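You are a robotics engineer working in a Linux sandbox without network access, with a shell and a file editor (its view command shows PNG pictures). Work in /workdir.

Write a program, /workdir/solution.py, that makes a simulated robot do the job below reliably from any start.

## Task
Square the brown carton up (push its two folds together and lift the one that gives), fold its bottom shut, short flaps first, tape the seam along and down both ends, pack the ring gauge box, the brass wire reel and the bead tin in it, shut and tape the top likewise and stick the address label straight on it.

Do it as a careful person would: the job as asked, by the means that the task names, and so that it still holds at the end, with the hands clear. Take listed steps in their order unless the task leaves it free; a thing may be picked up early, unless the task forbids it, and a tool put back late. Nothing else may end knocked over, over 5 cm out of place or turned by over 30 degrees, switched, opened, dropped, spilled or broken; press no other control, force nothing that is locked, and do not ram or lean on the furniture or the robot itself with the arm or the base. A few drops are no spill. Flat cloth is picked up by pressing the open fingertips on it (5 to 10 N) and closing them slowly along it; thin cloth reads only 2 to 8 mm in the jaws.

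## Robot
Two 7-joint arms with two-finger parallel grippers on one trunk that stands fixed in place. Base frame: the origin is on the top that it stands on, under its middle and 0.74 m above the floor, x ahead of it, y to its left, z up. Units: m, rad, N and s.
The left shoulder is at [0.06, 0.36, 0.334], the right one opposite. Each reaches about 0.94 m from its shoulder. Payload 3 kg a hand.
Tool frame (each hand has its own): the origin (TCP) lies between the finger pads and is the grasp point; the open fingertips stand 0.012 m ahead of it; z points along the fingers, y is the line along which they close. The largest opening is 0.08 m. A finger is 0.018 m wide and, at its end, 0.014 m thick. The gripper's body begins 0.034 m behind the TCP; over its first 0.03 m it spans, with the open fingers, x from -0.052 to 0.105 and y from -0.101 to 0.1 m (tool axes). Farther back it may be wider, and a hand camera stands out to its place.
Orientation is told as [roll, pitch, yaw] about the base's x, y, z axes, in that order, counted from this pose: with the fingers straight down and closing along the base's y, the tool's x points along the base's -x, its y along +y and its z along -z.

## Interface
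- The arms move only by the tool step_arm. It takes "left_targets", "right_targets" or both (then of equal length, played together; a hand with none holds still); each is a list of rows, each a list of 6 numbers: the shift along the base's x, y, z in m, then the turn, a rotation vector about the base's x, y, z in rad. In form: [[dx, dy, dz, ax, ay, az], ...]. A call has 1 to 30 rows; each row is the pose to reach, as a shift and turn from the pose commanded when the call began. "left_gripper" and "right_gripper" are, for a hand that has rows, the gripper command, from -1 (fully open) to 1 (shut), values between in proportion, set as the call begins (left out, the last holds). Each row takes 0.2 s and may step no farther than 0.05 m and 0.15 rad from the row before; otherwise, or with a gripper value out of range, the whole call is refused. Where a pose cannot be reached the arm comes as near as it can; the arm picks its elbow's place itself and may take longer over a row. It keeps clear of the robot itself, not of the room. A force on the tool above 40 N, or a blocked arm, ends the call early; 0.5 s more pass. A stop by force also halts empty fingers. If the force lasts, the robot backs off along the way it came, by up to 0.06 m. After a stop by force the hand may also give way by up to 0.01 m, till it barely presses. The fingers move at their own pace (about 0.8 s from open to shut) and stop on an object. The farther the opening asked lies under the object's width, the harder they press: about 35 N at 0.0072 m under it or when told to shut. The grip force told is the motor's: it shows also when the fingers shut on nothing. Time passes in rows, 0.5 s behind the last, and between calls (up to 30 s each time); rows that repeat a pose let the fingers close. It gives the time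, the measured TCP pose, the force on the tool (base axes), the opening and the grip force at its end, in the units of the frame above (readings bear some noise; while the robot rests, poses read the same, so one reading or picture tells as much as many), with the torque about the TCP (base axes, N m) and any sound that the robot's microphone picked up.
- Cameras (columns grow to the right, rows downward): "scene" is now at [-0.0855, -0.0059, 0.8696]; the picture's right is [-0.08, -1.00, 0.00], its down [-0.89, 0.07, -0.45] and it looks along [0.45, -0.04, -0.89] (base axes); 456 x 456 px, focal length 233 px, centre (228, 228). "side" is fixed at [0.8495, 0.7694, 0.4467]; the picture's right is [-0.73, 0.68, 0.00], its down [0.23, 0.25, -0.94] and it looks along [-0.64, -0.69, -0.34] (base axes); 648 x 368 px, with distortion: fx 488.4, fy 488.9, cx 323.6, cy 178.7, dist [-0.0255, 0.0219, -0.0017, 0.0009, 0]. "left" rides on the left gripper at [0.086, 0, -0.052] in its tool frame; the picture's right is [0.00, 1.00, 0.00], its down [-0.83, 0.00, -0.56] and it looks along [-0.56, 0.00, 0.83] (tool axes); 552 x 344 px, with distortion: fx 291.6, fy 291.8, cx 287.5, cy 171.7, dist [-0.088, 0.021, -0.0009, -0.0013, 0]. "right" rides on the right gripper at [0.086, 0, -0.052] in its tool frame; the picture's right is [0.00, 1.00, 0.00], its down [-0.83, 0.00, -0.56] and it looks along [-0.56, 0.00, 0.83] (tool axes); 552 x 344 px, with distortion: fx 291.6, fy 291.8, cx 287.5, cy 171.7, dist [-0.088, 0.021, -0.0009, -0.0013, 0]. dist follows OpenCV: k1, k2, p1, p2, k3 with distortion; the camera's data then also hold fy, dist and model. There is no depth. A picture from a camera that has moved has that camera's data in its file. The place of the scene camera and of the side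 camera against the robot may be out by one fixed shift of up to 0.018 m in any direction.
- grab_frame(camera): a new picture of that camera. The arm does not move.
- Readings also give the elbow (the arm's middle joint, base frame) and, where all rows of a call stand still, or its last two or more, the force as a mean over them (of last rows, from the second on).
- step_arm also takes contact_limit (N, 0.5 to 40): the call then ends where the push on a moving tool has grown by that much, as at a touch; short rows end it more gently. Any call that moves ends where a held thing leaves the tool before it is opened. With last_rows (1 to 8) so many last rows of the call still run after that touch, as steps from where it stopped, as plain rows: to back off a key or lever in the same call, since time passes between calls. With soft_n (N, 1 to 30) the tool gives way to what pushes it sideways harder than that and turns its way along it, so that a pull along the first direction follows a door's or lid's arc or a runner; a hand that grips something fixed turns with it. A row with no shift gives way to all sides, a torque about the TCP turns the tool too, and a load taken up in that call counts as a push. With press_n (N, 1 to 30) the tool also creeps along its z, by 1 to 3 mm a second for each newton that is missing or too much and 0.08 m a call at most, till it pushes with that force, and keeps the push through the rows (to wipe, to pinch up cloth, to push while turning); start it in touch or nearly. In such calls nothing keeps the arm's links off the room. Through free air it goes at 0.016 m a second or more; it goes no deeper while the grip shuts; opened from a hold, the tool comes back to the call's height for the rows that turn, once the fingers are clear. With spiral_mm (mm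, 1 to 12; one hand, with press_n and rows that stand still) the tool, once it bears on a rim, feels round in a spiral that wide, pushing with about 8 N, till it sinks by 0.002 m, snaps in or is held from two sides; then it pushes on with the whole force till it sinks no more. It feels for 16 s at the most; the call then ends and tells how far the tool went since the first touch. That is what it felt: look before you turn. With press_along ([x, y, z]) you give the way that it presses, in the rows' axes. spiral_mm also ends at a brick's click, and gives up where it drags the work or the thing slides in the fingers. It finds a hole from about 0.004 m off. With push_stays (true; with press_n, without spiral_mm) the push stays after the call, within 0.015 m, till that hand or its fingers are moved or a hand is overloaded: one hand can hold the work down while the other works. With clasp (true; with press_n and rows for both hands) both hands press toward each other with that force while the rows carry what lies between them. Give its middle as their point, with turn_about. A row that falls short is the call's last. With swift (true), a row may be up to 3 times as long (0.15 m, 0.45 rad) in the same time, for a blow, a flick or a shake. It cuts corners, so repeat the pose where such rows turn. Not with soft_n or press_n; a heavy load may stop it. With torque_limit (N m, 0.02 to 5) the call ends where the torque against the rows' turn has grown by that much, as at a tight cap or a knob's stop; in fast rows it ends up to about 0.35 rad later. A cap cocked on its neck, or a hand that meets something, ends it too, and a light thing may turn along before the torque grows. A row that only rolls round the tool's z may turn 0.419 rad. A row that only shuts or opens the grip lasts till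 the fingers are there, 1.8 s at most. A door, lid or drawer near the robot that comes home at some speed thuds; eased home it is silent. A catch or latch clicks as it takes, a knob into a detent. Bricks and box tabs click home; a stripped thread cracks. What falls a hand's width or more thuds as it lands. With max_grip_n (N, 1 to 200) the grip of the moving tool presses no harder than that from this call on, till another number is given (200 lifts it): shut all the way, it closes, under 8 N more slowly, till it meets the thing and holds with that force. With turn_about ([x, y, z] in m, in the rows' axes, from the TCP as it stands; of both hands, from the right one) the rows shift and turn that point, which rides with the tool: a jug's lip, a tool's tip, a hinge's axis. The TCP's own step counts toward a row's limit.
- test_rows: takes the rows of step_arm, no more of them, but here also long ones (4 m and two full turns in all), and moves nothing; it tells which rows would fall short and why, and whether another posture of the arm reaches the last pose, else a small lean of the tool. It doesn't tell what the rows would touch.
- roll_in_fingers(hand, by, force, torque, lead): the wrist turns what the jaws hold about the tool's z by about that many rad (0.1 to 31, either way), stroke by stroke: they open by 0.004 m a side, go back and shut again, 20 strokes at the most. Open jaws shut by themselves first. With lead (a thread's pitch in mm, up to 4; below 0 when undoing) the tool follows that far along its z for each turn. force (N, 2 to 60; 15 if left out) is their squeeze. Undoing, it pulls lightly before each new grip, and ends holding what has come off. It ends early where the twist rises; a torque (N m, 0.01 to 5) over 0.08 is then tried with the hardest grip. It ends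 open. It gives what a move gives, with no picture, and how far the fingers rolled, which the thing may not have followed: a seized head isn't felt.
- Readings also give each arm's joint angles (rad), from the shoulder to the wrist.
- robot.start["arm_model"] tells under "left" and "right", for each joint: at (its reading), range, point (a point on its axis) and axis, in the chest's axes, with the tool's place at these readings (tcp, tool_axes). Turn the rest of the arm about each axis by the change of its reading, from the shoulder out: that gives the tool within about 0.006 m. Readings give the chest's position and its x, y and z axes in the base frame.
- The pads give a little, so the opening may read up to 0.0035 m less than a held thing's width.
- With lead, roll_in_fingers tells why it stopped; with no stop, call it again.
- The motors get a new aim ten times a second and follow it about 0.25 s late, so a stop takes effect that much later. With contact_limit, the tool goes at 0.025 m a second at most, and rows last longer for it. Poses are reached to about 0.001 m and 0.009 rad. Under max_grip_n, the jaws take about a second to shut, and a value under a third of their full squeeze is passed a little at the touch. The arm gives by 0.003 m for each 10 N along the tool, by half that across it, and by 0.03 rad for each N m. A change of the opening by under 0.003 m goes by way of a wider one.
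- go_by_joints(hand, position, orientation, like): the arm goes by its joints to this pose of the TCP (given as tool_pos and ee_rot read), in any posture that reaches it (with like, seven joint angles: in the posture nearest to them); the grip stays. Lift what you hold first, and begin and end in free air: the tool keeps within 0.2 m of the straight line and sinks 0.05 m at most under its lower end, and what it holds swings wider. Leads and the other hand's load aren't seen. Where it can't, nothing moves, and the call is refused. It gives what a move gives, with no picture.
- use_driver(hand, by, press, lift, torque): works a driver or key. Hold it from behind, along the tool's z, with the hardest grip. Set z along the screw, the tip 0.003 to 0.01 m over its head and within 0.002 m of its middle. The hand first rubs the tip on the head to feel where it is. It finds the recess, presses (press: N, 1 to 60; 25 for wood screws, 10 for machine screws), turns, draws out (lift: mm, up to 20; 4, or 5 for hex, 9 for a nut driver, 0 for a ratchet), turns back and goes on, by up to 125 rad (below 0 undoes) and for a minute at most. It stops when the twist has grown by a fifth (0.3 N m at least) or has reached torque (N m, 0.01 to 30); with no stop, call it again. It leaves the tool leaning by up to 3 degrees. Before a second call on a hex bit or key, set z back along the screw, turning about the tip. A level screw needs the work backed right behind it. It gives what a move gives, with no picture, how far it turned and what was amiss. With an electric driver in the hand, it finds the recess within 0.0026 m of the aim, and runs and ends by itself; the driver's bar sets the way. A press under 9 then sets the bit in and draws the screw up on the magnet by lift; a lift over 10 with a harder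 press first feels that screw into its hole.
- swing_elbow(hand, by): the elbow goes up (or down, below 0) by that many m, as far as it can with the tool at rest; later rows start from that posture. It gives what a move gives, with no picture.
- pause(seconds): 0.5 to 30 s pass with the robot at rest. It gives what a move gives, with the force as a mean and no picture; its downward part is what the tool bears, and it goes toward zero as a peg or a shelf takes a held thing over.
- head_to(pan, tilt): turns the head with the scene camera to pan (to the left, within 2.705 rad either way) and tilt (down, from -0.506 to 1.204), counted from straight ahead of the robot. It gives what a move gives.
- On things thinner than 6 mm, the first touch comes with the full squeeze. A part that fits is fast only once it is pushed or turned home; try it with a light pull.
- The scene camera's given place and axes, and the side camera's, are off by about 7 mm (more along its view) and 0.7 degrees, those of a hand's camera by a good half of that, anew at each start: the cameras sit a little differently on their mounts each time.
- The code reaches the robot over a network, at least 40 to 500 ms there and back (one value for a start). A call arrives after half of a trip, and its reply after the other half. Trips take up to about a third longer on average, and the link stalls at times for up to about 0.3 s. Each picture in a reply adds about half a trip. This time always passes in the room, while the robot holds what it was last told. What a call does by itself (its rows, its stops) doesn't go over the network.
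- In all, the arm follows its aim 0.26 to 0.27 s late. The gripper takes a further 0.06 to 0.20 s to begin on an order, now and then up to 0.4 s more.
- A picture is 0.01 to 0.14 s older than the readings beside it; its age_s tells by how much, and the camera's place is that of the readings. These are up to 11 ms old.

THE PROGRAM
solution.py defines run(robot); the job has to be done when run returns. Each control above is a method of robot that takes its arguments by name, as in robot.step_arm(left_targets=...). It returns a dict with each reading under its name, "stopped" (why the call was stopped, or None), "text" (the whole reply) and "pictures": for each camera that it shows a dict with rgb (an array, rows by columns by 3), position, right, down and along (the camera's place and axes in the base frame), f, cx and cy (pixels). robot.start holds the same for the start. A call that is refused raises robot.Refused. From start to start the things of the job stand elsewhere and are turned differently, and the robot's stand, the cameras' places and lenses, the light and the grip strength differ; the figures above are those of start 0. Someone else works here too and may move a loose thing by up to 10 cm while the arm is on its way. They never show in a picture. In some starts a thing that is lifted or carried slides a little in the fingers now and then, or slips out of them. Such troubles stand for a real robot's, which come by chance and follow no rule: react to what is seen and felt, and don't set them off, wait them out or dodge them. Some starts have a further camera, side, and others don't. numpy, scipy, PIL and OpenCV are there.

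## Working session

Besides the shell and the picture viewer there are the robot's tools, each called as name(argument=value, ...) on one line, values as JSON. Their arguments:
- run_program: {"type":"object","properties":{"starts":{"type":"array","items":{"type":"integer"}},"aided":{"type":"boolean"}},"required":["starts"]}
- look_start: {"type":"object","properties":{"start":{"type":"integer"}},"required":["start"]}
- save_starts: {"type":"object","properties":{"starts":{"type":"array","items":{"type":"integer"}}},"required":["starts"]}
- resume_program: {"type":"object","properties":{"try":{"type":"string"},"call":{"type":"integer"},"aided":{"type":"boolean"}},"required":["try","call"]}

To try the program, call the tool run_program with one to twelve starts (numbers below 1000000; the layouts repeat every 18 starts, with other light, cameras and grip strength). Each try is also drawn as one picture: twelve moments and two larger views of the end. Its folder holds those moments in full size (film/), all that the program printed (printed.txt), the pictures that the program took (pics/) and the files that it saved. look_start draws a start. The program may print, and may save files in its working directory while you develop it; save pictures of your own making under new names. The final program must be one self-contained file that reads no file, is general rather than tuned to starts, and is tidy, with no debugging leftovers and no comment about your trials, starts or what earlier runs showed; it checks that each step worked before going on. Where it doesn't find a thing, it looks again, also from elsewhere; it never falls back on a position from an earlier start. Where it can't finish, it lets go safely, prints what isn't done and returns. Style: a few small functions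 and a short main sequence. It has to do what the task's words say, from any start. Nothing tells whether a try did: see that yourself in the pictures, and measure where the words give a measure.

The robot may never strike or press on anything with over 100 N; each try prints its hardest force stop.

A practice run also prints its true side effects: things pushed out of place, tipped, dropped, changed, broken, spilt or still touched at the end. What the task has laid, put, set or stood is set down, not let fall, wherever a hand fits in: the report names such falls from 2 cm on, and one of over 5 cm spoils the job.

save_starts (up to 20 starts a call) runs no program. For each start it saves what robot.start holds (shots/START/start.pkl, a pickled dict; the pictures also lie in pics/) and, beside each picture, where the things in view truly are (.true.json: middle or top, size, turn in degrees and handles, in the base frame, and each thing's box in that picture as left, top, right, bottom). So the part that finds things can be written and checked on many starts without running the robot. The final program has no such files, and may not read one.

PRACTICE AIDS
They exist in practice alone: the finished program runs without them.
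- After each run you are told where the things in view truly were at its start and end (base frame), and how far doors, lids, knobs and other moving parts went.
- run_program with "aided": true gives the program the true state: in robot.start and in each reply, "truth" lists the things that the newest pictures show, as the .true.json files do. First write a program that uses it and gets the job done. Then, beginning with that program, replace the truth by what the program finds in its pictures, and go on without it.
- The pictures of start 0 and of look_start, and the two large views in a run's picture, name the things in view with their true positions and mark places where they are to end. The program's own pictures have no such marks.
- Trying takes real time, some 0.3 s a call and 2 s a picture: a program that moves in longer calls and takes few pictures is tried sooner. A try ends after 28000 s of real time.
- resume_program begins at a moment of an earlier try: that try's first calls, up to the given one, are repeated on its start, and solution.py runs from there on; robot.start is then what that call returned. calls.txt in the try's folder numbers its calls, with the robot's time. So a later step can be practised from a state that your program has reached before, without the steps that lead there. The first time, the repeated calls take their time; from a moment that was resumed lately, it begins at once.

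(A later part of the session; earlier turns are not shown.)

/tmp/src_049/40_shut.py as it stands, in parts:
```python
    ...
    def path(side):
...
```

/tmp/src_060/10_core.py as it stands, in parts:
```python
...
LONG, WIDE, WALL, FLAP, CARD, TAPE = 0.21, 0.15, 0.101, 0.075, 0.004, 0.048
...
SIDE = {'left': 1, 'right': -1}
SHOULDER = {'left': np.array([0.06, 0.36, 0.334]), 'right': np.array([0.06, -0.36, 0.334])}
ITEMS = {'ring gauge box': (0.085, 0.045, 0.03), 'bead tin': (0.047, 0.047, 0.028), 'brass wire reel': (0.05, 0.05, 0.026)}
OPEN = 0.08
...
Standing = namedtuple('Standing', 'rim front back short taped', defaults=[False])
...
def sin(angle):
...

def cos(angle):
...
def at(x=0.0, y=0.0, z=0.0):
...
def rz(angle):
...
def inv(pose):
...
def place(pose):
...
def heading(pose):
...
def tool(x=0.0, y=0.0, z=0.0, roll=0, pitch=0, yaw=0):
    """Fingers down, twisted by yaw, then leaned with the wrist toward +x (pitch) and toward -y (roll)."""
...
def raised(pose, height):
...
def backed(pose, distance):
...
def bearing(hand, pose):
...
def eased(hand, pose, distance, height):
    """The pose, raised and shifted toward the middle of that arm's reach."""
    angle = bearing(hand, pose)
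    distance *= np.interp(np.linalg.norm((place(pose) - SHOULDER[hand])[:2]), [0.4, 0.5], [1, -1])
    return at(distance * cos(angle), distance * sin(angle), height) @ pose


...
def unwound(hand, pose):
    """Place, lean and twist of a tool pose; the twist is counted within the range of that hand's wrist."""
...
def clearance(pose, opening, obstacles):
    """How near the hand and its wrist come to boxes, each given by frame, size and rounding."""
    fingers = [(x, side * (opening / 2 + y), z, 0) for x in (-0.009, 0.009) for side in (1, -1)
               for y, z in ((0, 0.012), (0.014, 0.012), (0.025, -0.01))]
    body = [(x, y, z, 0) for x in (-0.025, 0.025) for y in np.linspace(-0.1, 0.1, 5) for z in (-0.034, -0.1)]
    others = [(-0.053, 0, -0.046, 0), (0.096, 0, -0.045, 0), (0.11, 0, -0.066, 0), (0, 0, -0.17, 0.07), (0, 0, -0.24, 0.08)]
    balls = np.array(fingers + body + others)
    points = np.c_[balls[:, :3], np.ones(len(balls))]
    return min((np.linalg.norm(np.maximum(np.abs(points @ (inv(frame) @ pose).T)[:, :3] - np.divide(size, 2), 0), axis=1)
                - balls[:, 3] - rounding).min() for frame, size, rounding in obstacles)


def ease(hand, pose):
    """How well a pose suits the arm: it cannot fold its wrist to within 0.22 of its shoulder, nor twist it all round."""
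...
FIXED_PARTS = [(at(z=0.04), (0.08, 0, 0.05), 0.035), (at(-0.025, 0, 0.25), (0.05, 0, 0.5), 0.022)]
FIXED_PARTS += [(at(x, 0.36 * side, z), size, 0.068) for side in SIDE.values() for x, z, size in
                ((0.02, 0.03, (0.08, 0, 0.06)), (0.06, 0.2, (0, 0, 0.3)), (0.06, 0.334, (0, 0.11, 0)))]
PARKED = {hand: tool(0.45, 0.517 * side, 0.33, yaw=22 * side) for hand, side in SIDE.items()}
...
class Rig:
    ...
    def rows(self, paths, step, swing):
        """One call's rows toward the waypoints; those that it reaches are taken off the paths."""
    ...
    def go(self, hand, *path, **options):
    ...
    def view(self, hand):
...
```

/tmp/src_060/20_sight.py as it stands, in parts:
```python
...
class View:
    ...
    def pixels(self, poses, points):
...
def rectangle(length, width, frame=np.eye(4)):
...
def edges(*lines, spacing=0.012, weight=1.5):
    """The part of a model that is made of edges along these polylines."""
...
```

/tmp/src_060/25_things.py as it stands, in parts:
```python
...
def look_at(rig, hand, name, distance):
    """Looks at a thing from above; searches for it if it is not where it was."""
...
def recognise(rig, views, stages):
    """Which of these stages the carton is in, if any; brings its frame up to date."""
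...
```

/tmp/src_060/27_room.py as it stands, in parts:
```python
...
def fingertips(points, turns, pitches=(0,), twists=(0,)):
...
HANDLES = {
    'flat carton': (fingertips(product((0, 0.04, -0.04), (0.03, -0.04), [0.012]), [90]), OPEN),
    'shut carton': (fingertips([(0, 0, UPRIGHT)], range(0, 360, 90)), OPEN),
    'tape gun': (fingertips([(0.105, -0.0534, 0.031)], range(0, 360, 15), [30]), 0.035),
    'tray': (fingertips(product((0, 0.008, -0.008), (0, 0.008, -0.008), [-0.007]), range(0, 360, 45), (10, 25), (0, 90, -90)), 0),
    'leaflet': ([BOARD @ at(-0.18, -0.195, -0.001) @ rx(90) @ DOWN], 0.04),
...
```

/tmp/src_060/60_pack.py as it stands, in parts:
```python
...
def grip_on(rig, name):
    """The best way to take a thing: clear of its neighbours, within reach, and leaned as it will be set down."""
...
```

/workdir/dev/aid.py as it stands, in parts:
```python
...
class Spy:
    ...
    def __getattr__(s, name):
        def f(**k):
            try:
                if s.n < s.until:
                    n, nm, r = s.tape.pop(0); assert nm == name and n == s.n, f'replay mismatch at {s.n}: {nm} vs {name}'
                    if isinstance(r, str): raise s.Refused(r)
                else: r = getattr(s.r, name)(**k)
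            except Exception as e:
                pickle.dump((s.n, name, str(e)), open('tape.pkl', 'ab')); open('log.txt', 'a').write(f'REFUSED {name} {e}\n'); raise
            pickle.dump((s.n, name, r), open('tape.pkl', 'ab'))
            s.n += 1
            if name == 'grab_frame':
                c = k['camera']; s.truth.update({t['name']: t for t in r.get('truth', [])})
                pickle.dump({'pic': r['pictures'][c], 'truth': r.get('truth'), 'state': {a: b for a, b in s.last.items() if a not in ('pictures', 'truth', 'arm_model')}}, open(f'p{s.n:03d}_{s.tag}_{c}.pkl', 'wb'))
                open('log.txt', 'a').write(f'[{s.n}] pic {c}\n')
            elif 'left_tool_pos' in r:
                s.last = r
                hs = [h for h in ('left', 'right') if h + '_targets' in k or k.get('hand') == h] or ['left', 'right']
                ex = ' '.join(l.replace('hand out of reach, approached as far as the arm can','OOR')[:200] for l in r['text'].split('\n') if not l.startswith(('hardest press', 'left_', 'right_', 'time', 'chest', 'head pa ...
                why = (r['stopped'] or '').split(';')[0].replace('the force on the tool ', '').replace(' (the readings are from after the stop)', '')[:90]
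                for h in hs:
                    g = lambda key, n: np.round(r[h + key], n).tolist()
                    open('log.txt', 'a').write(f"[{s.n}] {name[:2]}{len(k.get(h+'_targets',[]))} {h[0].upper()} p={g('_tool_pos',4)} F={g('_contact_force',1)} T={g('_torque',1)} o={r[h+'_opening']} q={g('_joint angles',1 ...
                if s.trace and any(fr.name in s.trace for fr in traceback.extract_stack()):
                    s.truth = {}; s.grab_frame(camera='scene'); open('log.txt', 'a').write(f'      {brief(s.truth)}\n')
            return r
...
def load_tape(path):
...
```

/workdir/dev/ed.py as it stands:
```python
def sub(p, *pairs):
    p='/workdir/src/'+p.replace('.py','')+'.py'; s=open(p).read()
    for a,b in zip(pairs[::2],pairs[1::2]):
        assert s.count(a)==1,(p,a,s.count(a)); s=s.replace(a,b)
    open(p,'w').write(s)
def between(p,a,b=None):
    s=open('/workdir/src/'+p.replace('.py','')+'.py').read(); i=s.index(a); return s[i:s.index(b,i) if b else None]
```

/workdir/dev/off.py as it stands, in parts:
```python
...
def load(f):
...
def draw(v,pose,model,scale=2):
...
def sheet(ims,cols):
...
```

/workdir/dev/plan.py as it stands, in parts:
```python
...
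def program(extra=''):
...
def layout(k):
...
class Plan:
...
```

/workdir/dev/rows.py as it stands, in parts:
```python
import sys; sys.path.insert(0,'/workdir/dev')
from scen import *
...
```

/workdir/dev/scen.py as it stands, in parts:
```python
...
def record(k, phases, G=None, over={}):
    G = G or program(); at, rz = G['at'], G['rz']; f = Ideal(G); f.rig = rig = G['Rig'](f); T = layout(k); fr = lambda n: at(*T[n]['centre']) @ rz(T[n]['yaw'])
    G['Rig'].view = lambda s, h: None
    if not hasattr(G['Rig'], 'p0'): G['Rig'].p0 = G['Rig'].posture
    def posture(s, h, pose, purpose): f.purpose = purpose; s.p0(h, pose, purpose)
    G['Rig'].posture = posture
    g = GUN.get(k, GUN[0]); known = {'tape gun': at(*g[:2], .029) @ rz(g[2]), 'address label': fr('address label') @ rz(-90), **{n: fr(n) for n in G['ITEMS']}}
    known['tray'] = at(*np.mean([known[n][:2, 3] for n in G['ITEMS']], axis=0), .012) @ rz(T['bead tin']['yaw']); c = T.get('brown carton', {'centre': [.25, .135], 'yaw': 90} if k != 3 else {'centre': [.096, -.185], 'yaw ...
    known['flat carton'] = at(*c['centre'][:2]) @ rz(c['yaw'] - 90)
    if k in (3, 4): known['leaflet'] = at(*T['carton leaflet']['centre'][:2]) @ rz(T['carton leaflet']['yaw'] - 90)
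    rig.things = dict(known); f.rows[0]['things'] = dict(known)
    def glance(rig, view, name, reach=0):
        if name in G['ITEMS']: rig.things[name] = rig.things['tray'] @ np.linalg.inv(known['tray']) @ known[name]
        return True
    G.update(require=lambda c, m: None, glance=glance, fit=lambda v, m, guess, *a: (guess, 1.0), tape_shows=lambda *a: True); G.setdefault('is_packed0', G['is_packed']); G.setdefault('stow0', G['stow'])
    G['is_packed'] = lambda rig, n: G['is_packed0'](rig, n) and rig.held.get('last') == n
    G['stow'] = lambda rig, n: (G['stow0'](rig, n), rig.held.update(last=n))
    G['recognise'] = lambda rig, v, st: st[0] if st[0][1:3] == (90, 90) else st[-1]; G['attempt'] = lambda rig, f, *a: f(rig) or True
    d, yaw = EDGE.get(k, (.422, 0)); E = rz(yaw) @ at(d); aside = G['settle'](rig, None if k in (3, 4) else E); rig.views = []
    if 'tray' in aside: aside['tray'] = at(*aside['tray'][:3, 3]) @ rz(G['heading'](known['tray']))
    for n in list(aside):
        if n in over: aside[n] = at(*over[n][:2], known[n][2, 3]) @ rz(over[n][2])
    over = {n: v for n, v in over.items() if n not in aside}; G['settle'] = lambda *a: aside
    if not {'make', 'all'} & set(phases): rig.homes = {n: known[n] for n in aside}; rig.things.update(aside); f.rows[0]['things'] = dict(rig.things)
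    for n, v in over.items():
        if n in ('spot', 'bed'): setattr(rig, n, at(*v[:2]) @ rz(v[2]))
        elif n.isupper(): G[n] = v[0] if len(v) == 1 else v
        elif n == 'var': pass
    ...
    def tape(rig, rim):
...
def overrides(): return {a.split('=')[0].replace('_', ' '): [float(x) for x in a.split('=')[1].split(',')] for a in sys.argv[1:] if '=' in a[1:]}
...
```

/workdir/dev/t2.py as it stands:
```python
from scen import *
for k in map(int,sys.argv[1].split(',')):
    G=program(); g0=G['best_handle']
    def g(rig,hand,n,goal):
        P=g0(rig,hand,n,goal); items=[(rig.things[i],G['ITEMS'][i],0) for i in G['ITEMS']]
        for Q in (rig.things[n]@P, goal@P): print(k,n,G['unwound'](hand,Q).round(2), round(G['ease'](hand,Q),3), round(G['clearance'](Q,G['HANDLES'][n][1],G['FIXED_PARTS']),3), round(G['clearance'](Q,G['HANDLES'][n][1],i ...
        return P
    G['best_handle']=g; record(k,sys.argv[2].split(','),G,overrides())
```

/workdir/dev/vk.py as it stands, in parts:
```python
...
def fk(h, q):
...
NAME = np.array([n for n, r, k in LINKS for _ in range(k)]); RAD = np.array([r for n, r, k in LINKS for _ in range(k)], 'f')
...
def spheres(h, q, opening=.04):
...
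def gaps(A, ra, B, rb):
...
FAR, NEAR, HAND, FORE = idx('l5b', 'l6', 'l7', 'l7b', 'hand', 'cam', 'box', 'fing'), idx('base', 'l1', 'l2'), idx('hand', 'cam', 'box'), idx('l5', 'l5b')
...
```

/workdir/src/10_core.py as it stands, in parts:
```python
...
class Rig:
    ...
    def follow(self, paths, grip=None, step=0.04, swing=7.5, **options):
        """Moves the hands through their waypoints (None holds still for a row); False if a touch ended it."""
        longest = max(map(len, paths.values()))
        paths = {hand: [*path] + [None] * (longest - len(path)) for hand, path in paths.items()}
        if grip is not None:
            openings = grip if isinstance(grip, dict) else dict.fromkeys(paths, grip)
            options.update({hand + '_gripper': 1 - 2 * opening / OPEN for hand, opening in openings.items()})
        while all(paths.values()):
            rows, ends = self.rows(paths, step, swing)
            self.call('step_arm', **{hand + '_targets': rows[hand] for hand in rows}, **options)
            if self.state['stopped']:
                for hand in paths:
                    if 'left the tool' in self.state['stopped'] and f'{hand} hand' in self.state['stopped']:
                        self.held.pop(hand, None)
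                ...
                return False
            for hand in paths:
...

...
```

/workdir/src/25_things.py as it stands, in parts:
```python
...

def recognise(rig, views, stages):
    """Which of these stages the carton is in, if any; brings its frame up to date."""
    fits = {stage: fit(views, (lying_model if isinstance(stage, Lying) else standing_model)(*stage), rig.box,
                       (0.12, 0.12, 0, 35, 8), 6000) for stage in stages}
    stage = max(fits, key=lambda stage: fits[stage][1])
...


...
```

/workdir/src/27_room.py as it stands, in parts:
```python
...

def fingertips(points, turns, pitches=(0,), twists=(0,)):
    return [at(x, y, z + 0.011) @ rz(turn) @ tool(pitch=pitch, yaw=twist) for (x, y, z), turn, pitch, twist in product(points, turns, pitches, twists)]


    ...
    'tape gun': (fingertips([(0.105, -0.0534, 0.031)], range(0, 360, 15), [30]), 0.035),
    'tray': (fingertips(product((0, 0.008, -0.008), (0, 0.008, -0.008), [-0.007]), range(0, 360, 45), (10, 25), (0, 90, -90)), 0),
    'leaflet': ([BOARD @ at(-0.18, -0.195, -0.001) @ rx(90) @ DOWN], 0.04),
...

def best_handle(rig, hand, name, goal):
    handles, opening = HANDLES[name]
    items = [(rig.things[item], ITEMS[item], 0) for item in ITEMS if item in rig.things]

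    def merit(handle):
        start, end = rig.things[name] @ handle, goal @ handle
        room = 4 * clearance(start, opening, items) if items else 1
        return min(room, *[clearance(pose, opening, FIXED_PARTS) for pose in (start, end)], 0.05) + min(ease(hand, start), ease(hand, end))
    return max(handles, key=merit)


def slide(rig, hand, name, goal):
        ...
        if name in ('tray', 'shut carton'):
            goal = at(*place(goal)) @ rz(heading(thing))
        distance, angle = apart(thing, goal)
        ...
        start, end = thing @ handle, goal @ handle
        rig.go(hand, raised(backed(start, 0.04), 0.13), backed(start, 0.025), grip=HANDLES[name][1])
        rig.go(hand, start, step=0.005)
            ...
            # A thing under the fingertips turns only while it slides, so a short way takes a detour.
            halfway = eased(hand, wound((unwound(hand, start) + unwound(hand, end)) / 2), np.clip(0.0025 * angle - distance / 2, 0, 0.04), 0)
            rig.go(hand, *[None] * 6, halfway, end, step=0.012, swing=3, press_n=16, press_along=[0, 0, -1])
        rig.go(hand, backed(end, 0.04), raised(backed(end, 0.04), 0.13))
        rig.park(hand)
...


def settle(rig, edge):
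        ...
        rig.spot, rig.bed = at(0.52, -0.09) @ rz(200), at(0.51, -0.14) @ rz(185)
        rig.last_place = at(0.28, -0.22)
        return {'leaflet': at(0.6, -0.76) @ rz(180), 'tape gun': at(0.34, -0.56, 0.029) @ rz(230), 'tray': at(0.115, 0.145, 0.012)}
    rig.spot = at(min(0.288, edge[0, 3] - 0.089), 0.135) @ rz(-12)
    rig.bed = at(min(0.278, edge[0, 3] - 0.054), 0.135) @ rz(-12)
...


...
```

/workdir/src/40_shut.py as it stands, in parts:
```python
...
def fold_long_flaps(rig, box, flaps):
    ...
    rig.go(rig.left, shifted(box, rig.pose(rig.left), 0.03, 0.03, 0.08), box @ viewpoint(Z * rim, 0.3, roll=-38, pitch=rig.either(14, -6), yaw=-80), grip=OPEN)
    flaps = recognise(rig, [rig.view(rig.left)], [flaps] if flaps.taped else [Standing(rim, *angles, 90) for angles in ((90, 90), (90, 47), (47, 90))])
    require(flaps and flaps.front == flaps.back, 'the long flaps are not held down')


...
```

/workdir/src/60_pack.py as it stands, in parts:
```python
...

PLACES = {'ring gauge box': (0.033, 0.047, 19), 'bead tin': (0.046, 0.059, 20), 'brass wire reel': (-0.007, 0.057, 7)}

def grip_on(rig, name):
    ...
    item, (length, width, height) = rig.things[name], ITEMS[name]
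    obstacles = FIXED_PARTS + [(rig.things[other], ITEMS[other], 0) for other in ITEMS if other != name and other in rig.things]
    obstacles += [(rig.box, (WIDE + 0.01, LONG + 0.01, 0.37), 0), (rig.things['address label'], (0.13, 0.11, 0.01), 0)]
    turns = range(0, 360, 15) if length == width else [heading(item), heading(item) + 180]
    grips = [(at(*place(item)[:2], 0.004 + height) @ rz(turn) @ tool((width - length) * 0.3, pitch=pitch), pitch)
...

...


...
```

```bash
cd /workdir/dev; grep -l "meet the robot's body" ../runs/0*/log.txt; cat > /tmp/t.py <<'E'
import sys,glob; sys.path.insert(0,'/workdir/dev')
from vk import *
import aid, off
for f in sorted(glob.glob('/workdir/runs/0[345]*/log.txt')):
  if "meet the robot's body" not in open(f).read(): continue
  try: tp=aid.load_tape(f.replace('log.txt','tape.pkl'))
  except Exception: continue
  for n,nm,r in tp:
    if not isinstance(r,str) and nm=='step_arm' and "meet the robot's body" in r['text']:
        h='right' if 'right hand out of reach' in r['text'] else 'left'
        q=np.array(r[h+'_joint angles']); A=spheres(h,q,r[h+'_opening']); P=fk(h,q)
        g=gaps(A[FAR],RAD[FAR],A[NEAR],RAD[NEAR]); k=np.unravel_index(g.argmin(),g.shape)
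        print(f.split('/')[-2],n+1,h,off.unwound(h,P).round(2),NAME[FAR][k[0]],NAME[NEAR][k[1]],round(g.min(),3),[round(off.clearance(P,r[h+'_opening'],[o]),3) for o in off.FIXED_PARTS])
E
python /tmp/t.py | sed 's/np.float64//g' | awk 'NR%2==1'
```

```text
../runs/044_start67/log.txt
../runs/046_start67/log.txt
../runs/048_start67/log.txt
../runs/048_start85/log.txt
../runs/054_start31/log.txt
044_start67 105 left [   0.17    0.18    0.23  -10.44   30.26    0.   -161.25] hand l2 0.03 [(0.21), (0.192), (0.158), (0.044), (0.035), (0.442), (0.397), (0.35)]
048_start67 297 right [  0.07  -0.2    0.09 -19.37  54.65   0.    84.03] cam base 0.013 [(0.114), (0.12), (0.402), (0.379), (0.342), (0.067), (0.033), (0.108)]
048_start67 321 right [  0.07  -0.2    0.09 -19.19  54.81   0.    83.51] cam base 0.013 [(0.121), (0.126), (0.408), (0.386), (0.351), (0.066), (0.034), (0.109)]
048_start85 297 right [  0.07  -0.2    0.09 -19.18  54.46   0.    83.36] cam base 0.012 [(0.115), (0.12), (0.402), (0.379), (0.343), (0.067), (0.033), (0.109)]
048_start85 321 right [  0.07  -0.2    0.09 -19.38  54.88   0.    83.79] cam base 0.013 [(0.115), (0.12), (0.402), (0.38), (0.344), (0.066), (0.034), (0.11)]
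054_start31 372 right [ 0.1  -0.16  0.22  7.2  40.15 -0.   58.03] cam l2 0.005 [(0.183), (0.099), (0.448), (0.388), (0.335), (0.147), (0.034), (-0.002)]
054_start31 394 right [ 0.1  -0.16  0.22  6.41 39.07 -0.   60.24] cam l2 0.004 [(0.183), (0.099), (0.45), (0.391), (0.337), (0.15), (0.033), (-0.001)]
```

```bash
cd /workdir/dev; sed -i "s#runs/0\[345\]\*#runs/06*#; s#meet the robot's body#meet the other arm#g" /tmp/t.py; python /tmp/t.py | sed 's/np.float64//g'; cat > /tmp/t5.py <<'E'
import sys,glob; sys.path.insert(0,'/workdir/dev')
from vk import *
import aid, off
# smallest clearances ever reached without complaint
out=[]
for f in sorted(glob.glob('/workdir/runs/0[456]*/tape.pkl')):
  try: tp=aid.load_tape(f)
  except Exception: continue
  for n,nm,r in tp:
    if not isinstance(r,str) and nm=='step_arm' and "would meet" not in r['text']:
      for h in ('left','right'):
        P=fk(h,np.array(r[h+'_joint angles']))
        if min(np.hypot(P[0,3]-.06,abs(P[1,3])-.36),9)>.27: continue
        c=[off.clearance(P,r[h+'_opening'],off.FIXED_PARTS[2+k::3]) for k in range(3)]
        out.append((*c,f.split('/')[-2],n+1,h,off.unwound(h,P).round(2)))
for k in range(3):
  for o in sorted(out,key=lambda o:o[k])[:4]: print(k,np.round(o[:3],3),*o[3:])
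E
timeout 500 python /tmp/t5.py
```

```text
060_start3 63 right [ 0.14  0.17  0.21  0.27 38.49 -0.   56.57] l5b l2 0.259 [(0.19), (0.132), (0.172), (0.058), (0.026), (0.428), (0.374), (0.321)]
060_start3 88 right [ 0.17  0.17  0.24 -0.3  34.47  0.   33.97] l5b l2 0.269 [(0.218), (0.147), (0.19), (0.065), (0.025), (0.428), (0.393), (0.351)]
060_start3 90 right [ 0.17  0.17  0.24 -0.24 34.48  0.   33.78] l5b l2 0.27 [(0.219), (0.149), (0.191), (0.067), (0.026), (0.431), (0.394), (0.351)]
060_start3 113 right [ 0.16  0.17  0.24  2.73 35.36 -0.   51.48] l5b l2 0.263 [(0.218), (0.145), (0.19), (0.062), (0.028), (0.442), (0.383), (0.33)]
060_start3 138 right [ 0.15  0.17  0.22  0.37 40.5  -0.   52.48] l5b l2 0.263 [(0.198), (0.139), (0.173), (0.055), (0.025), (0.43), (0.383), (0.33)]
0 [0.037 0.035 0.021] 046_start83 8 right [ 0.18  0.19  0.04 -0.39  0.12  0.   59.24]
0 [0.037 0.035 0.022] 045_start83 8 right [ 0.18  0.19  0.04 -0.29  0.06  0.   59.13]
0 [0.037 0.036 0.023] 048_start83 8 right [ 0.18  0.19  0.04  0.05  0.29 -0.   58.97]
0 [0.039 0.039 0.03 ] 043_start65 9 right [ 0.18  0.19  0.02  0.39 -0.33  0.   59.3 ]
1 [ 0.149  0.033 -0.001] 054_start31 384 right [ 0.1  -0.16  0.22  6.76 39.55 -0.   60.09]
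1 [ 0.15   0.033 -0.001] 054_start31 395 right [ 0.1  -0.16  0.22  6.41 39.07 -0.   60.24]
1 [0.067 0.033 0.108] 048_start67 298 right [  0.07  -0.2    0.09 -19.37  54.65   0.    84.03]
1 [0.066 0.033 0.106] 048_start85 310 right [  0.08  -0.2    0.09 -19.48  54.96   0.    83.59]
2 [ 0.126  0.039 -0.014] 041_start52 234 right [  0.23   0.15   0.12  -6.54 -30.98   0.   -11.95]
2 [ 0.13   0.039 -0.014] 041_start52 232 right [  0.23   0.15   0.13  -6.8  -31.14   0.   -12.05]
2 [ 0.127  0.039 -0.013] 041_start52 235 right [  0.23   0.15   0.12  -6.55 -31.01   0.   -12.  ]
2 [ 0.128  0.04  -0.013] 041_start52 236 right [  0.23   0.15   0.12  -6.86 -31.04   0.   -12.09]
```

```bash
cd /workdir/dev; cat > /tmp/e.py <<'E'
import sys; sys.path.insert(0,'/workdir/dev')
from ed import *
sub('10_core', """FIXED_PARTS += [(at(x, 0.36 * side, z), size, 0.068) for side in SIDE.values() for x, z, size in
                ((0.02, 0.03, (0.08, 0, 0.06)), (0.06, 0.2, (0, 0, 0.3)), (0.06, 0.334, (0, 0.11, 0)))]""",
"""FIXED_PARTS += [(at(x, 0.36 * side, z), size, radius) for side in SIDE.values() for x, z, size, radius in
                ((0.02, 0.03, (0.08, 0, 0.06), 0.068), (0.06, 0.2, (0, 0, 0.3), 0.102), (0.06, 0.334, (0, 0.11, 0), 0.093))]""",
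"(0, 0, -0.17, 0.07), (0, 0, -0.24, 0.08)]","(0, 0, -0.17, 0.055), (0, 0, -0.24, 0.06)]",
"'bead tin': (0.047, 0.047, 0.028), 'brass wire reel': (0.05, 0.05, 0.026)}","'brass wire reel': (0.05, 0.05, 0.026), 'bead tin': (0.047, 0.047, 0.028)}")
sub('60_pack',"'bead tin': (0.046, 0.059, 20), 'brass wire reel': (-0.007, 0.057, 7)}","'brass wire reel': (0.0455, 0.057, 20), 'bead tin': (-0.0075, 0.059, 7)}")
sub('25_things',"def recognise(rig, views, stages):","def recognise(rig, views, stages, reach=0.12):","(0.12, 0.12, 0, 35, 8), 6000)","(reach, reach, 0, 300 * reach, 8), 6000)")
sub('40_shut',"""    flaps = recognise(rig, [rig.view(rig.left)], [flaps] if flaps.taped else [Standing(rim, *angles, 90) for angles in ((90, 90), (90, 47), (47, 90))])
""","""    stages = [flaps] if flaps.taped else [Standing(rim, *angles, 90) for angles in ((90, 90), (90, 47), (47, 90))]
    flaps = recognise(rig, [rig.view(rig.left)], stages, 0.03)
""")
sub('90_main','x','x') if 0 else None
E
python /tmp/e.py; sed -i 's/G\[.recognise.\] = lambda rig, v, st:/G["recognise"] = lambda rig, v, st, *a:/' scen.py
cat > /tmp/t6.py <<'E'
import sys; sys.path.insert(0,'/workdir/dev')
from plan import *
G=program(); globals().update({k:v for k,v in G.items() if k[0]!='_'})
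class R: pass
def tray_room(tray,label):
    pts=np.array([place(tray@rz(a)@at(.09,t)) for a in range(0,360,90) for t in np.linspace(-.085,.085,9)])
    f=label@at(-.026); L=np.abs((pts-f[:3,3])@f[:3,:3])[:,:2]-[.054,.059]
    return min(np.linalg.norm(np.maximum(L,0),axis=1).min(), np.hypot(*pts[:,:2].T).min()-.05, np.hypot(*(pts[:,:2]-[.06,.36]).T).min()-.075)
res={}
for k in (3,4):
    T=layout(k); fr=lambda n: at(*T[n]['centre'])@rz(T[n]['yaw']); it={n:fr(n) for n in ITEMS}; lab=fr('address label')@rz(-90)
    tray=at(*{3:(.058,.172),4:(.088,.151)}[k],.012)@rz({3:-1,4:1}[k])
    for x in (.1,.11,.12,.13,.14):
      for y in (.135,.15,.165,.18):
        for yaw in (-25,-15,-5,5):
            g=at(x,y,.012)@rz(yaw); tr=tray_room(g,lab)
            if tr<.002: continue
            r=R(); r.box=at(.52,-.09)@rz(200); r.things={n:g@inv(tray)@P for n,P in it.items()}; r.things['address label']=lab; out=[]
            for n in ITEMS:
                P=grip_on(r,n); ob=FIXED_PARTS+[(r.things[o],ITEMS[o],0) for o in ITEMS if o!=n and o in r.things]+[(lab,(.13,.11,.01),0)]
                out.append(min(clearance(w,ITEMS[n][1]+.016,ob) for w in (P,backed(P,.05)))); del r.things[n]
            res.setdefault(k,[]).append((round(min(out),3),x,y,yaw,round(tr,3),np.round(out,3)))
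    for r in sorted(res[k],key=lambda r:-r[0])[:14]: print(k,*r[:5],r[5].tolist())
E
time python /tmp/t6.py
```

```text
3 0.015 0.14 0.135 -5 0.012 [0.015, 0.015, 0.018]
3 0.015 0.14 0.15 -5 0.013 [0.015, 0.02, 0.019]
3 0.014 0.13 0.135 5 0.014 [0.014, 0.02, 0.014]
3 0.014 0.14 0.15 5 0.005 [0.015, 0.014, 0.019]
3 0.013 0.11 0.15 5 0.012 [0.015, 0.02, 0.013]
3 0.013 0.12 0.135 5 0.007 [0.016, 0.016, 0.013]
3 0.013 0.14 0.165 -15 0.014 [0.015, 0.018, 0.013]
3 0.012 0.1 0.15 5 0.008 [0.014, 0.012, 0.015]
3 0.012 0.1 0.165 5 0.022 [0.015, 0.013, 0.012]
3 0.012 0.13 0.15 5 0.015 [0.015, 0.02, 0.012]
3 0.012 0.14 0.165 -25 0.012 [0.012, 0.014, 0.014]
3 0.011 0.11 0.135 -5 0.006 [0.011, 0.02, 0.012]
3 0.011 0.12 0.15 -5 0.023 [0.013, 0.02, 0.011]
3 0.011 0.13 0.15 -5 0.023 [0.015, 0.017, 0.011]
4 0.017 0.13 0.135 -25 0.016 [0.017, 0.017, 0.019]
4 0.017 0.13 0.15 -25 0.02 [0.017, 0.022, 0.019]
4 0.015 0.12 0.15 -25 0.02 [0.017, 0.015, 0.019]
4 0.015 0.14 0.135 -15 0.008 [0.017, 0.017, 0.015]
4 0.014 0.14 0.135 -25 0.006 [0.017, 0.022, 0.014]
4 0.014 0.14 0.15 -15 0.012 [0.015, 0.017, 0.014]
4 0.013 0.13 0.15 -15 0.022 [0.013, 0.017, 0.016]
4 0.013 0.14 0.15 -25 0.013 [0.017, 0.022, 0.013]
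4 0.012 0.11 0.15 -25 0.018 [0.014, 0.012, 0.019]
4 0.012 0.12 0.135 -25 0.024 [0.017, 0.012, 0.016]
4 0.012 0.12 0.135 -15 0.022 [0.012, 0.017, 0.019]
4 0.012 0.13 0.135 -15 0.018 [0.012, 0.017, 0.012]
4 0.012 0.14 0.165 -25 0.012 [0.012, 0.012, 0.012]
4 0.011 0.1 0.15 -25 0.018 [0.013, 0.011, 0.014]
real	0m28.944s
user	0m28.804s
sys	0m0.074s
```

```bash
cd /workdir/dev; sed -i 's/for x in (.1,.11,.12,.13,.14)/for x in (.115,.12,.125,.13,.135)/; s/for y in (.135,.15,.165,.18)/for y in (.135,.14,.145,.15,.16)/; s/for yaw in (-25,-15,-5,5)/for yaw in (0,)/; s/if tr<.002/if tr<-.004/' /tmp/t6.py; python /tmp/t6.py
```

```text
3 0.015 0.13 0.145 0 0.021 [0.015, 0.02, 0.015]
3 0.015 0.135 0.145 0 0.017 [0.015, 0.015, 0.018]
3 0.015 0.135 0.15 0 0.017 [0.015, 0.015, 0.015]
3 0.014 0.125 0.15 0 0.022 [0.015, 0.02, 0.014]
3 0.013 0.115 0.135 0 0.004 [0.013, 0.018, 0.014]
3 0.012 0.12 0.135 0 0.007 [0.015, 0.014, 0.012]
3 0.012 0.12 0.15 0 0.019 [0.015, 0.012, 0.012]
3 0.012 0.13 0.16 0 0.022 [0.015, 0.02, 0.012]
3 0.012 0.135 0.16 0 0.017 [0.015, 0.015, 0.012]
3 0.011 0.125 0.16 0 0.027 [0.015, 0.021, 0.011]
3 0.011 0.13 0.15 0 0.022 [0.015, 0.02, 0.011]
3 0.01 0.115 0.14 0 0.008 [0.015, 0.015, 0.01]
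3 0.01 0.115 0.145 0 0.013 [0.015, 0.023, 0.01]
3 0.01 0.125 0.135 0 0.01 [0.015, 0.02, 0.01]
4 -0.001 0.135 0.135 0 0.0 [-0.001, 0.017, 0.011]
4 -0.004 0.13 0.135 0 0.0 [-0.004, 0.017, 0.012]
4 -0.005 0.135 0.14 0 0.0 [-0.005, 0.017, 0.012]
4 -0.007 0.125 0.135 0 0.004 [-0.007, 0.017, 0.012]
4 -0.008 0.13 0.14 0 0.0 [-0.008, 0.017, 0.013]
4 -0.009 0.135 0.145 0 0.0 [-0.009, 0.016, 0.014]
4 -0.01 0.12 0.135 0 0.007 [-0.01, 0.015, 0.013]
4 -0.011 0.125 0.14 0 0.005 [-0.011, 0.014, 0.013]
4 -0.012 0.115 0.135 0 0.004 [-0.012, 0.013, 0.018]
4 -0.012 0.13 0.145 0 0.002 [-0.012, 0.013, 0.014]
4 -0.012 0.135 0.15 0 0.0 [-0.012, 0.012, 0.014]
4 -0.014 0.12 0.14 0 0.01 [-0.014, 0.021, 0.014]
4 -0.015 0.125 0.145 0 0.007 [-0.015, 0.02, 0.011]
4 -0.016 0.115 0.14 0 0.008 [-0.016, 0.023, 0.019]
```

```bash
cd /workdir/dev; cat > /tmp/e.py <<'E'
import sys; sys.path.insert(0,'/workdir/dev')
from ed import *
sub('10_core','''    """The pose, raised and shifted toward the middle of that arm's reach."""
    angle = bearing(hand, pose)
    distance *= np.interp(np.linalg.norm((place(pose) - SHOULDER[hand])[:2]), [0.4, 0.5], [1, -1])
    return at(distance * cos(angle), distance * sin(angle), height) @ pose
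''','''    """The pose, raised and shifted toward the middle of that arm's reach, or out from between the two arms."""
    x, y, _ = place(pose)
    if x < 0.2 and -0.27 < y * SIDE[hand] < 0:
        return at(min(0.24 - x, height), 0, height) @ pose
    angle = bearing(hand, pose)
    distance *= np.interp(np.linalg.norm((place(pose) - SHOULDER[hand])[:2]), [0.4, 0.5], [1, -1])
    return at(distance * cos(angle), distance * sin(angle), height) @ pose
''')
sub('27_room','''def fingertips(points, turns, pitches=(0,), twists=(0,)):
    return [at(x, y, z + 0.011) @ rz(turn) @ tool(pitch=pitch, yaw=twist) for (x, y, z), turn, pitch, twist in product(points, turns, pitches, twists)]
''','''def fingertips(points, turns, pitches=(0,)):
    return [at(x, y, z + 0.011) @ rz(turn) @ tool(pitch=pitch) for (x, y, z), turn, pitch in product(points, turns, pitches)]
''',
"""(fingertips(product((0, 0.008, -0.008), (0, 0.008, -0.008), [-0.007]), range(0, 360, 45), (10, 25), (0, 90, -90)), 0),""",
"""(fingertips(product(*[(0, 0.005, -0.005, 0.03, -0.03)] * 2, [-0.007]), range(0, 360, 90), (0, 12, -12)), 0.055),""",
"""    items = [(rig.things[item], ITEMS[item], 0) for item in ITEMS if item in rig.things]
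""","""    items = [(rig.things[item], ITEMS[item], 0) for item in ITEMS if item in rig.things]
    fixed = FIXED_PARTS + feeder(rig)
""",
"""        room = 4 * clearance(start, opening, items) if items else 1
        return min(room, *[clearance(pose, opening, FIXED_PARTS) for pose in (start, end)], 0.05) + min(ease(hand, start), ease(hand, end))
""","""        room = [clearance(pose, opening, fixed) for pose in (start, end)] + [3 * clearance(start, opening, [item]) for item in items]
        return min(*room, 0.03) + min(ease(hand, start), ease(hand, end))
""",
"def best_handle(",'''def feeder(rig):
    """The label and its feeder as obstacles."""
    label = rig.things.get('address label')
    return [] if label is None else [(label, (0.13, 0.11, 0.01), 0), (label @ at(-0.026, 0, -0.04), (0.11, 0.12, 0.07), 0)]


def best_handle(''',
"goal = at(*place(goal)) @ rz(heading(thing))","goal = goal @ rz(90 * round((heading(thing) - heading(goal)) / 90))",
"rig.go(hand, raised(backed(start, 0.04), 0.13), backed(start, 0.025), grip=HANDLES[name][1])",
"rig.go(hand, eased(hand, backed(start, 0.05), 0, 0.13), backed(start, 0.06), backed(start, 0.025), grip=HANDLES[name][1])",
"rig.go(hand, backed(end, 0.04), raised(backed(end, 0.04), 0.13))","rig.go(hand, backed(end, 0.05), eased(hand, backed(end, 0.05), 0, 0.13))",
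"rig.last_place = at(0.28, -0.22)","rig.last_place = at(0.28, -0.22) @ rz(200)",
"""        return {'leaflet': at(0.6, -0.76) @ rz(180), 'tape gun': at(0.34, -0.56, 0.029) @ rz(230), 'tray': at(0.115, 0.145, 0.012)}
""","""        label = rig.things['address label'] if 'address label' in rig.things else look_at(rig, 'left', 'address label', 0.4)
        return {'leaflet': at(0.6, -0.76) @ rz(180), 'tape gun': at(0.34, -0.56, 0.029) @ rz(230),
                'tray': at(0.13, 0.147, 0.012) @ rz(heading(label) - 4)}
""")
sub('60_pack',"""    obstacles = FIXED_PARTS + [(rig""","""    obstacles = FIXED_PARTS + feeder(rig) + [(rig""",
"""    obstacles += [(rig.box, (WIDE + 0.01, LONG + 0.01, 0.37), 0), (rig.things['address label'], (0.13, 0.11, 0.01), 0)]
""","""    obstacles.append((rig.box, (WIDE + 0.01, LONG + 0.01, 0.37), 0))
""")
E
python /tmp/e.py; python - <<'E'
s=open('/workdir/dev/scen.py').read()
s=s.replace("aside['tray'] = at(*aside['tray'][:3, 3]) @ rz(G['heading'](known['tray']))","aside['tray'] = aside['tray'] @ rz(90 * round((G['heading'](known['tray']) - G['heading'](aside['tray'])) / 90))")
s=s.replace("    known['flat carton'] =","    if k in (3, 4): known['tray'][:2, 3] = {3: (.058, .172), 4: (.088, .151)}[k]\n    known['flat carton'] =")
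open('/workdir/dev/scen.py','w').write(s)
E
time python t2.py 3,4 make,pack,put | grep -v leaf; python scen.py 3,4 make,pack,stick,put | sed 's/\[.*\] //'
```

```text
3 tape gun [  0.17  -0.57   0.07  27.19  12.68  -0.   -65.  ] 0.08 0.074 0.634
3 tape gun [  0.23  -0.61   0.07  12.68  27.19  -0.   -25.  ] 0.081 0.146 0.646
3 tray [ 0.03  0.17  0.02 12.   -0.21  0.   89.  ] 0.081 0.016 0.006
3 tray [ 0.1   0.15  0.02 11.97 -0.84  0.   86.  ] 0.081 0.024 0.0
3 park R env=-0.052@slide:slid+27
3 picking R pole=-0.019@slide:slid+17
3 picking R pole=-0.007@pick:pick+12
3 park L err=-0.005@stick_label:stic+22
3 picking R pole=-0.023@slide:slid+27
3 total 40.7
4 park R env=-0.051@slide:slid+21
4 picking R pole=0.001@slide:slid+17 env=0.004@slide:slid+26
4 park L arms=0.044@pick:pick+7
4 picking R arms=0.044@pick:pick+7
4 park L err=-0.005@stick_label:stic+22
4 total 39.3Traceback (most recent call last):
  File "/workdir/dev/t2.py", line 8, in <module>
    G['best_handle']=g; record(k,sys.argv[2].split(','),G,overrides())
                        ~~~~~~^^^^^^^^^^^^^^^^^^^^^^^^^^^^^^^^^^^^^^^^
  File "/workdir/dev/scen.py", line 51, in record
    rig.stages = [first.get(p, S(R, 90, 90, 90, True))]; rig.box = rig.bed if len(rig.stages[0]) == 2 else rig.spot; steps[p](rig)
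                                                                                                                     ~~~~~~~~^^^^^
  File "src", line 751, in put_back
  File "src", line 705, in slide
  File "/workdir/dev/t2.py", line 5, in g
    P=g0(rig,hand,n,goal); items=[(rig.things[i],G['ITEMS'][i],0) for i in G['ITEMS']]
                                   ~~~~~~~~~~^^^
KeyError: 'ring gauge box'

real	0m1.278s
user	0m1.417s
sys	0m0.055s
```

```bash
cd /workdir/dev; sed -i "s/for i in G\['ITEMS'\]\]/for i in G['ITEMS'] if i in rig.things] or G['FIXED_PARTS']/" t2.py; python t2.py 3,4 make,pack,put | grep 'tray'; cat > why.py <<'E'
"""why.py K phases : which links come near the pole / the other base"""
from scen import *
f, env = record(int(sys.argv[1]), sys.argv[2].split(','), over=overrides()); p = Plan(f.rows, f.posts, env, True)
for st in sorted(p.S,key=lambda s:s.t0):
    C=st.C[st.i]; g=gaps(C[:,ALL],RAD[ALL],POLE[:,:3],POLE[:,3]); last=None
    for t in range(len(C)):
        if g[t].min()<.015:
            i,j=np.unravel_index(g[t].argmin(),g[t].shape)
            print(st.name,st.h,st.w[t],NAME[ALL][i],POLE[j,:3],'%.3f'%g[t].min(),f.G['unwound'](st.h,p.rows[st.t0+t]['P'][st.h]).round(2),st.Q[st.i,t].round(1))
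E
python why.py 3 make,pack,put | awk 'NR%2==0'
```

```text
3 tray [ 0.03  0.17  0.02 12.   -0.21  0.   89.  ] 0.081 0.016 0.006
3 tray [ 0.1   0.15  0.02 11.97 -0.84  0.   86.  ] 0.081 0.024 0.0
3 tray [ 0.1   0.15  0.02 11.97 -0.84  0.   86.  ] 0.081 0.027 0.027
3 tray [ 0.03  0.18  0.02 12.   -0.21  0.   89.  ] 0.081 0.021 0.021
4 tray [ 0.08  0.16  0.02 12.    0.21 -0.   91.  ] 0.081 0.022 0.007
4 tray [ 0.13  0.15  0.02 11.35 -3.91  0.   71.  ] 0.08 0.026 0.0
4 tray [ 0.11  0.19  0.02 11.35 -3.91  0.   71.  ] 0.08 0.029 0.029
4 tray [ 0.06  0.18  0.02 12.    0.21 -0.   91.  ] 0.081 0.027 0.027
picking right slide:slid+17 l6 [-0.03  0.    0.26] -0.019 [ 0.03  0.16  0.07 12.   -0.21  0.   89.  ] [ 1.7  0.4 -0.   2.4 -0.   0.1  0.1]
picking right slide:slid+18 l6 [-0.02  0.    0.18] -0.016 [ 0.03  0.17  0.02 12.   -0.21  0.   89.  ] [ 1.7  0.6 -0.   2.4 -0.   0.   0.1]
picking right slide:slid+26 cam [0.06 0.   0.09] 0.009 [ 0.08  0.15  0.02 11.98 -0.68  0.   86.75] [ 1.5  0.5 -0.   2.4 -0.  -0.   0. ]
picking right slide:slid+27 cam [0.06 0.   0.09] -0.000 [ 0.1   0.14  0.04 11.97 -0.84  0.   86.  ] [ 1.5  0.5  0.   2.5 -0.   0.   0. ]
picking right pick:pick+11 hand [0.06 0.   0.09] 0.001 [  0.13   0.1    0.07  -1.4  -19.95   0.   176.  ] [ 1.4  0.3  0.   2.4 -0.8  0.5 -0.9]
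picking right pick:pick+12 hand [0.06 0.   0.09] -0.007 [  0.14   0.1    0.03  -1.4  -19.95   0.   176.  ] [ 1.4  0.4 -0.   2.4 -0.9  0.4 -0.8]
picking right pick:pick+14 hand [0.06 0.   0.09] 0.001 [  0.13   0.1    0.07  -1.4  -19.95   0.   176.  ] [ 1.4  0.3  0.   2.4 -0.8  0.5 -0.9]
picking right slide:slid+17 cam [0.06 0.   0.09] 0.004 [ 0.1   0.15  0.04 11.97 -0.84  0.   86.  ] [ 1.5  0.5 -0.   2.5  0.1  0.  -0.1]
picking right slide:slid+26 l6 [-0.02  0.    0.18] -0.001 [ 0.07  0.16  0.02 11.98 -0.6   0.   87.13] [ 1.6  0.6 -0.   2.4  0.1 -0.  -0.1]
picking right slide:slid+26 l5 [-0.04  0.    0.41] -0.020 [ 0.03  0.18  0.02 12.   -0.21  0.   89.  ] [ 1.7  0.6 -0.1  2.3  0.2  0.  -0. ]
picking right slide:slid+27 l6 [-0.03  0.    0.26] -0.023 [ 0.03  0.17  0.06 12.   -0.21  0.   89.  ] [ 1.8  0.4 -0.1  2.4  0.1  0.1 -0. ]
```

```bash
cd /workdir/dev; cat > /tmp/e.py <<'E'
import sys; sys.path.insert(0,'/workdir/dev')
from ed import *
sub('27_room',"product(*[(0, 0.005, -0.005, 0.03, -0.03)] * 2, [-0.007]), range(0, 360, 90), (0, 12, -12))","product(*[(0, 0.005, -0.005)] * 2, [-0.007]), range(0, 360, 90), (8, -8))",
"at(0.13, 0.147, 0.012)","at(0.126, 0.154, 0.012)",
"np.clip(0.0025 * angle - distance / 2, 0, 0.04), 0)","np.clip(0.0025 * angle - distance / 2, 0, 0.04) * (name != 'tray'), 0)")
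sub('10_core',"""    if x < 0.2 and -0.27 < y * SIDE[hand] < 0:""","""    if x < 0.2 and -0.27 < y * SIDE[hand] < 0 < height:""")
E
python /tmp/e.py;  python t2.py 3,4 make,pack,put | grep 'tray'; python scen.py 3,4 make,pack,put -o -a | grep -v park; python why.py 3 make,pack,put | awk 'NR%2==0'
```

```text
3 tray [ 0.06  0.17  0.02  8.   -0.14  0.   89.  ] 0.081 0.016 0.009
3 tray [ 0.13  0.15  0.02  7.98 -0.56  0.   86.  ] 0.081 0.048 0.0
3 tray [ 0.12  0.16  0.02  7.98 -0.56  0.   86.  ] 0.081 0.049 0.049
3 tray [ 0.05  0.18  0.02  8.   -0.14  0.   89.  ] 0.081 0.025 0.025
4 tray [ 0.08  0.16  0.02  8.    0.14 -0.   91.  ] 0.081 0.024 0.008
4 tray [ 0.12  0.16  0.02  7.56 -2.6   0.   71.  ] 0.08 0.031 0.0
4 tray [ 0.12  0.16  0.02  7.56 -2.6   0.   71.  ] 0.08 0.031 0.031
4 tray [ 0.08  0.16  0.02  8.    0.14 -0.   91.  ] 0.081 0.024 0.024
picking right [0.6, 0.4, 0.4, 1.8, 0.6, 1.6, 0.8]
3 picking R [0.6 0.5 0.4 1.7 0.7 1.6 0.8] env=0.005@slide:slid+26
3 picking R [0.6 0.4 0.4 1.8 0.6 1.6 0.8] pole=-0.007@pick:pick+12
3 picking R [0.6 0.4 0.4 1.8 0.6 1.6 0.8]
3 picking R [0.6 0.4 0.4 1.8 0.6 1.6 0.8] arms=0.041@pick:pick+7 cross=0.007@pick:pick+12
3 picking R [0.6 0.4 0.4 1.8 0.6 1.6 0.8] env=0.009@slide:slid+18
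3 total 40.4
4 picking R [0.6 0.4 0.4 1.8 0.7 1.6 0.8] env=0.010@slide:slid+26
4 picking R [0.6 0.4 0.4 1.8 0.6 1.6 0.8]
4 picking R [0.6 0.4 0.4 1.8 0.6 1.6 0.8]
4 picking R [0.6 0.4 0.4 1.8 0.6 1.6 0.8] pole=-0.003@pick:pick+12
4 picking R [0.6 0.4 0.4 1.8 0.6 1.6 0.8] env=0.010@slide:slid+18
4 total 37.5
picking right slide:slid+17 l6 [-0.02  0.    0.22] 0.006 [ 0.06  0.16  0.04  8.   -0.14  0.   89.  ] [ 1.6  0.5 -0.   2.4  0.   0.2  0. ]
picking right slide:slid+26 cam [0.06 0.   0.09] 0.014 [ 0.08  0.16  0.02  7.99 -0.28  0.   88.  ] [ 1.5  0.5 -0.   2.4  0.   0.1 -0. ]
picking right pick:pick+12 hand [0.06 0.   0.09] -0.006 [  0.13   0.11   0.05  -1.4  -19.95   0.   176.  ] [ 1.5  0.4 -0.   2.4 -0.8  0.5 -0.9]
picking right pick:pick+12 hand [0.06 0.   0.09] -0.007 [  0.13   0.11   0.03  -1.4  -19.95   0.   176.  ] [ 1.5  0.4 -0.   2.4 -0.9  0.4 -0.8]
picking right slide:slid+26 l5 [-0.04  0.    0.41] 0.001 [ 0.05  0.18  0.02  8.   -0.14  0.   89.  ] [ 1.7  0.6 -0.   2.3  0.1  0.1 -0.1]
picking right slide:slid+27 l6 [-0.03  0.    0.26] 0.004 [ 0.05  0.17  0.07  8.   -0.14  0.   89.  ] [ 1.7  0.4 -0.1  2.4  0.1  0.2 -0. ]
```

```bash
cd /workdir/dev; python scen.py 3,4 make,pack,put -o -w > /dev/null; grep picking ../src/10_core.py; cat > /tmp/t.py <<'E'
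import sys; sys.path.insert(0,'/workdir/dev')
from off import *
ims=[]
for f in ('060_start3/p062_make_right','060_start4/p076_square_right','060_start3/p005_survey_right','060_start4/p004_survey_left'):
    v=load(f'/workdir/runs/{f}.pkl'); m=[edges(rectangle(.16,.05,at(.0,0,.1)),spacing=.004)]
    im=draw(v,np.eye(4),m,3); u,w=v.pixels(np.eye(4)[None],np.array([[0.02,0,.08]])); u,w=int(u[0,0]*3),int(w[0,0]*3)
    im=np.pad(im,((300,300),(300,300),(0,0))); ims.append(im[w+50:w+550,u+50:u+550])
sheet(ims,2)
E
python /tmp/t.py
```

```text
    'picking': ([0.3, -0.2, 0.1, 2.4, 0.3, 1.7, 0.3], [0.6, 0.4, 0.4, 1.8, 0.6, 1.6, 0.8]),
```

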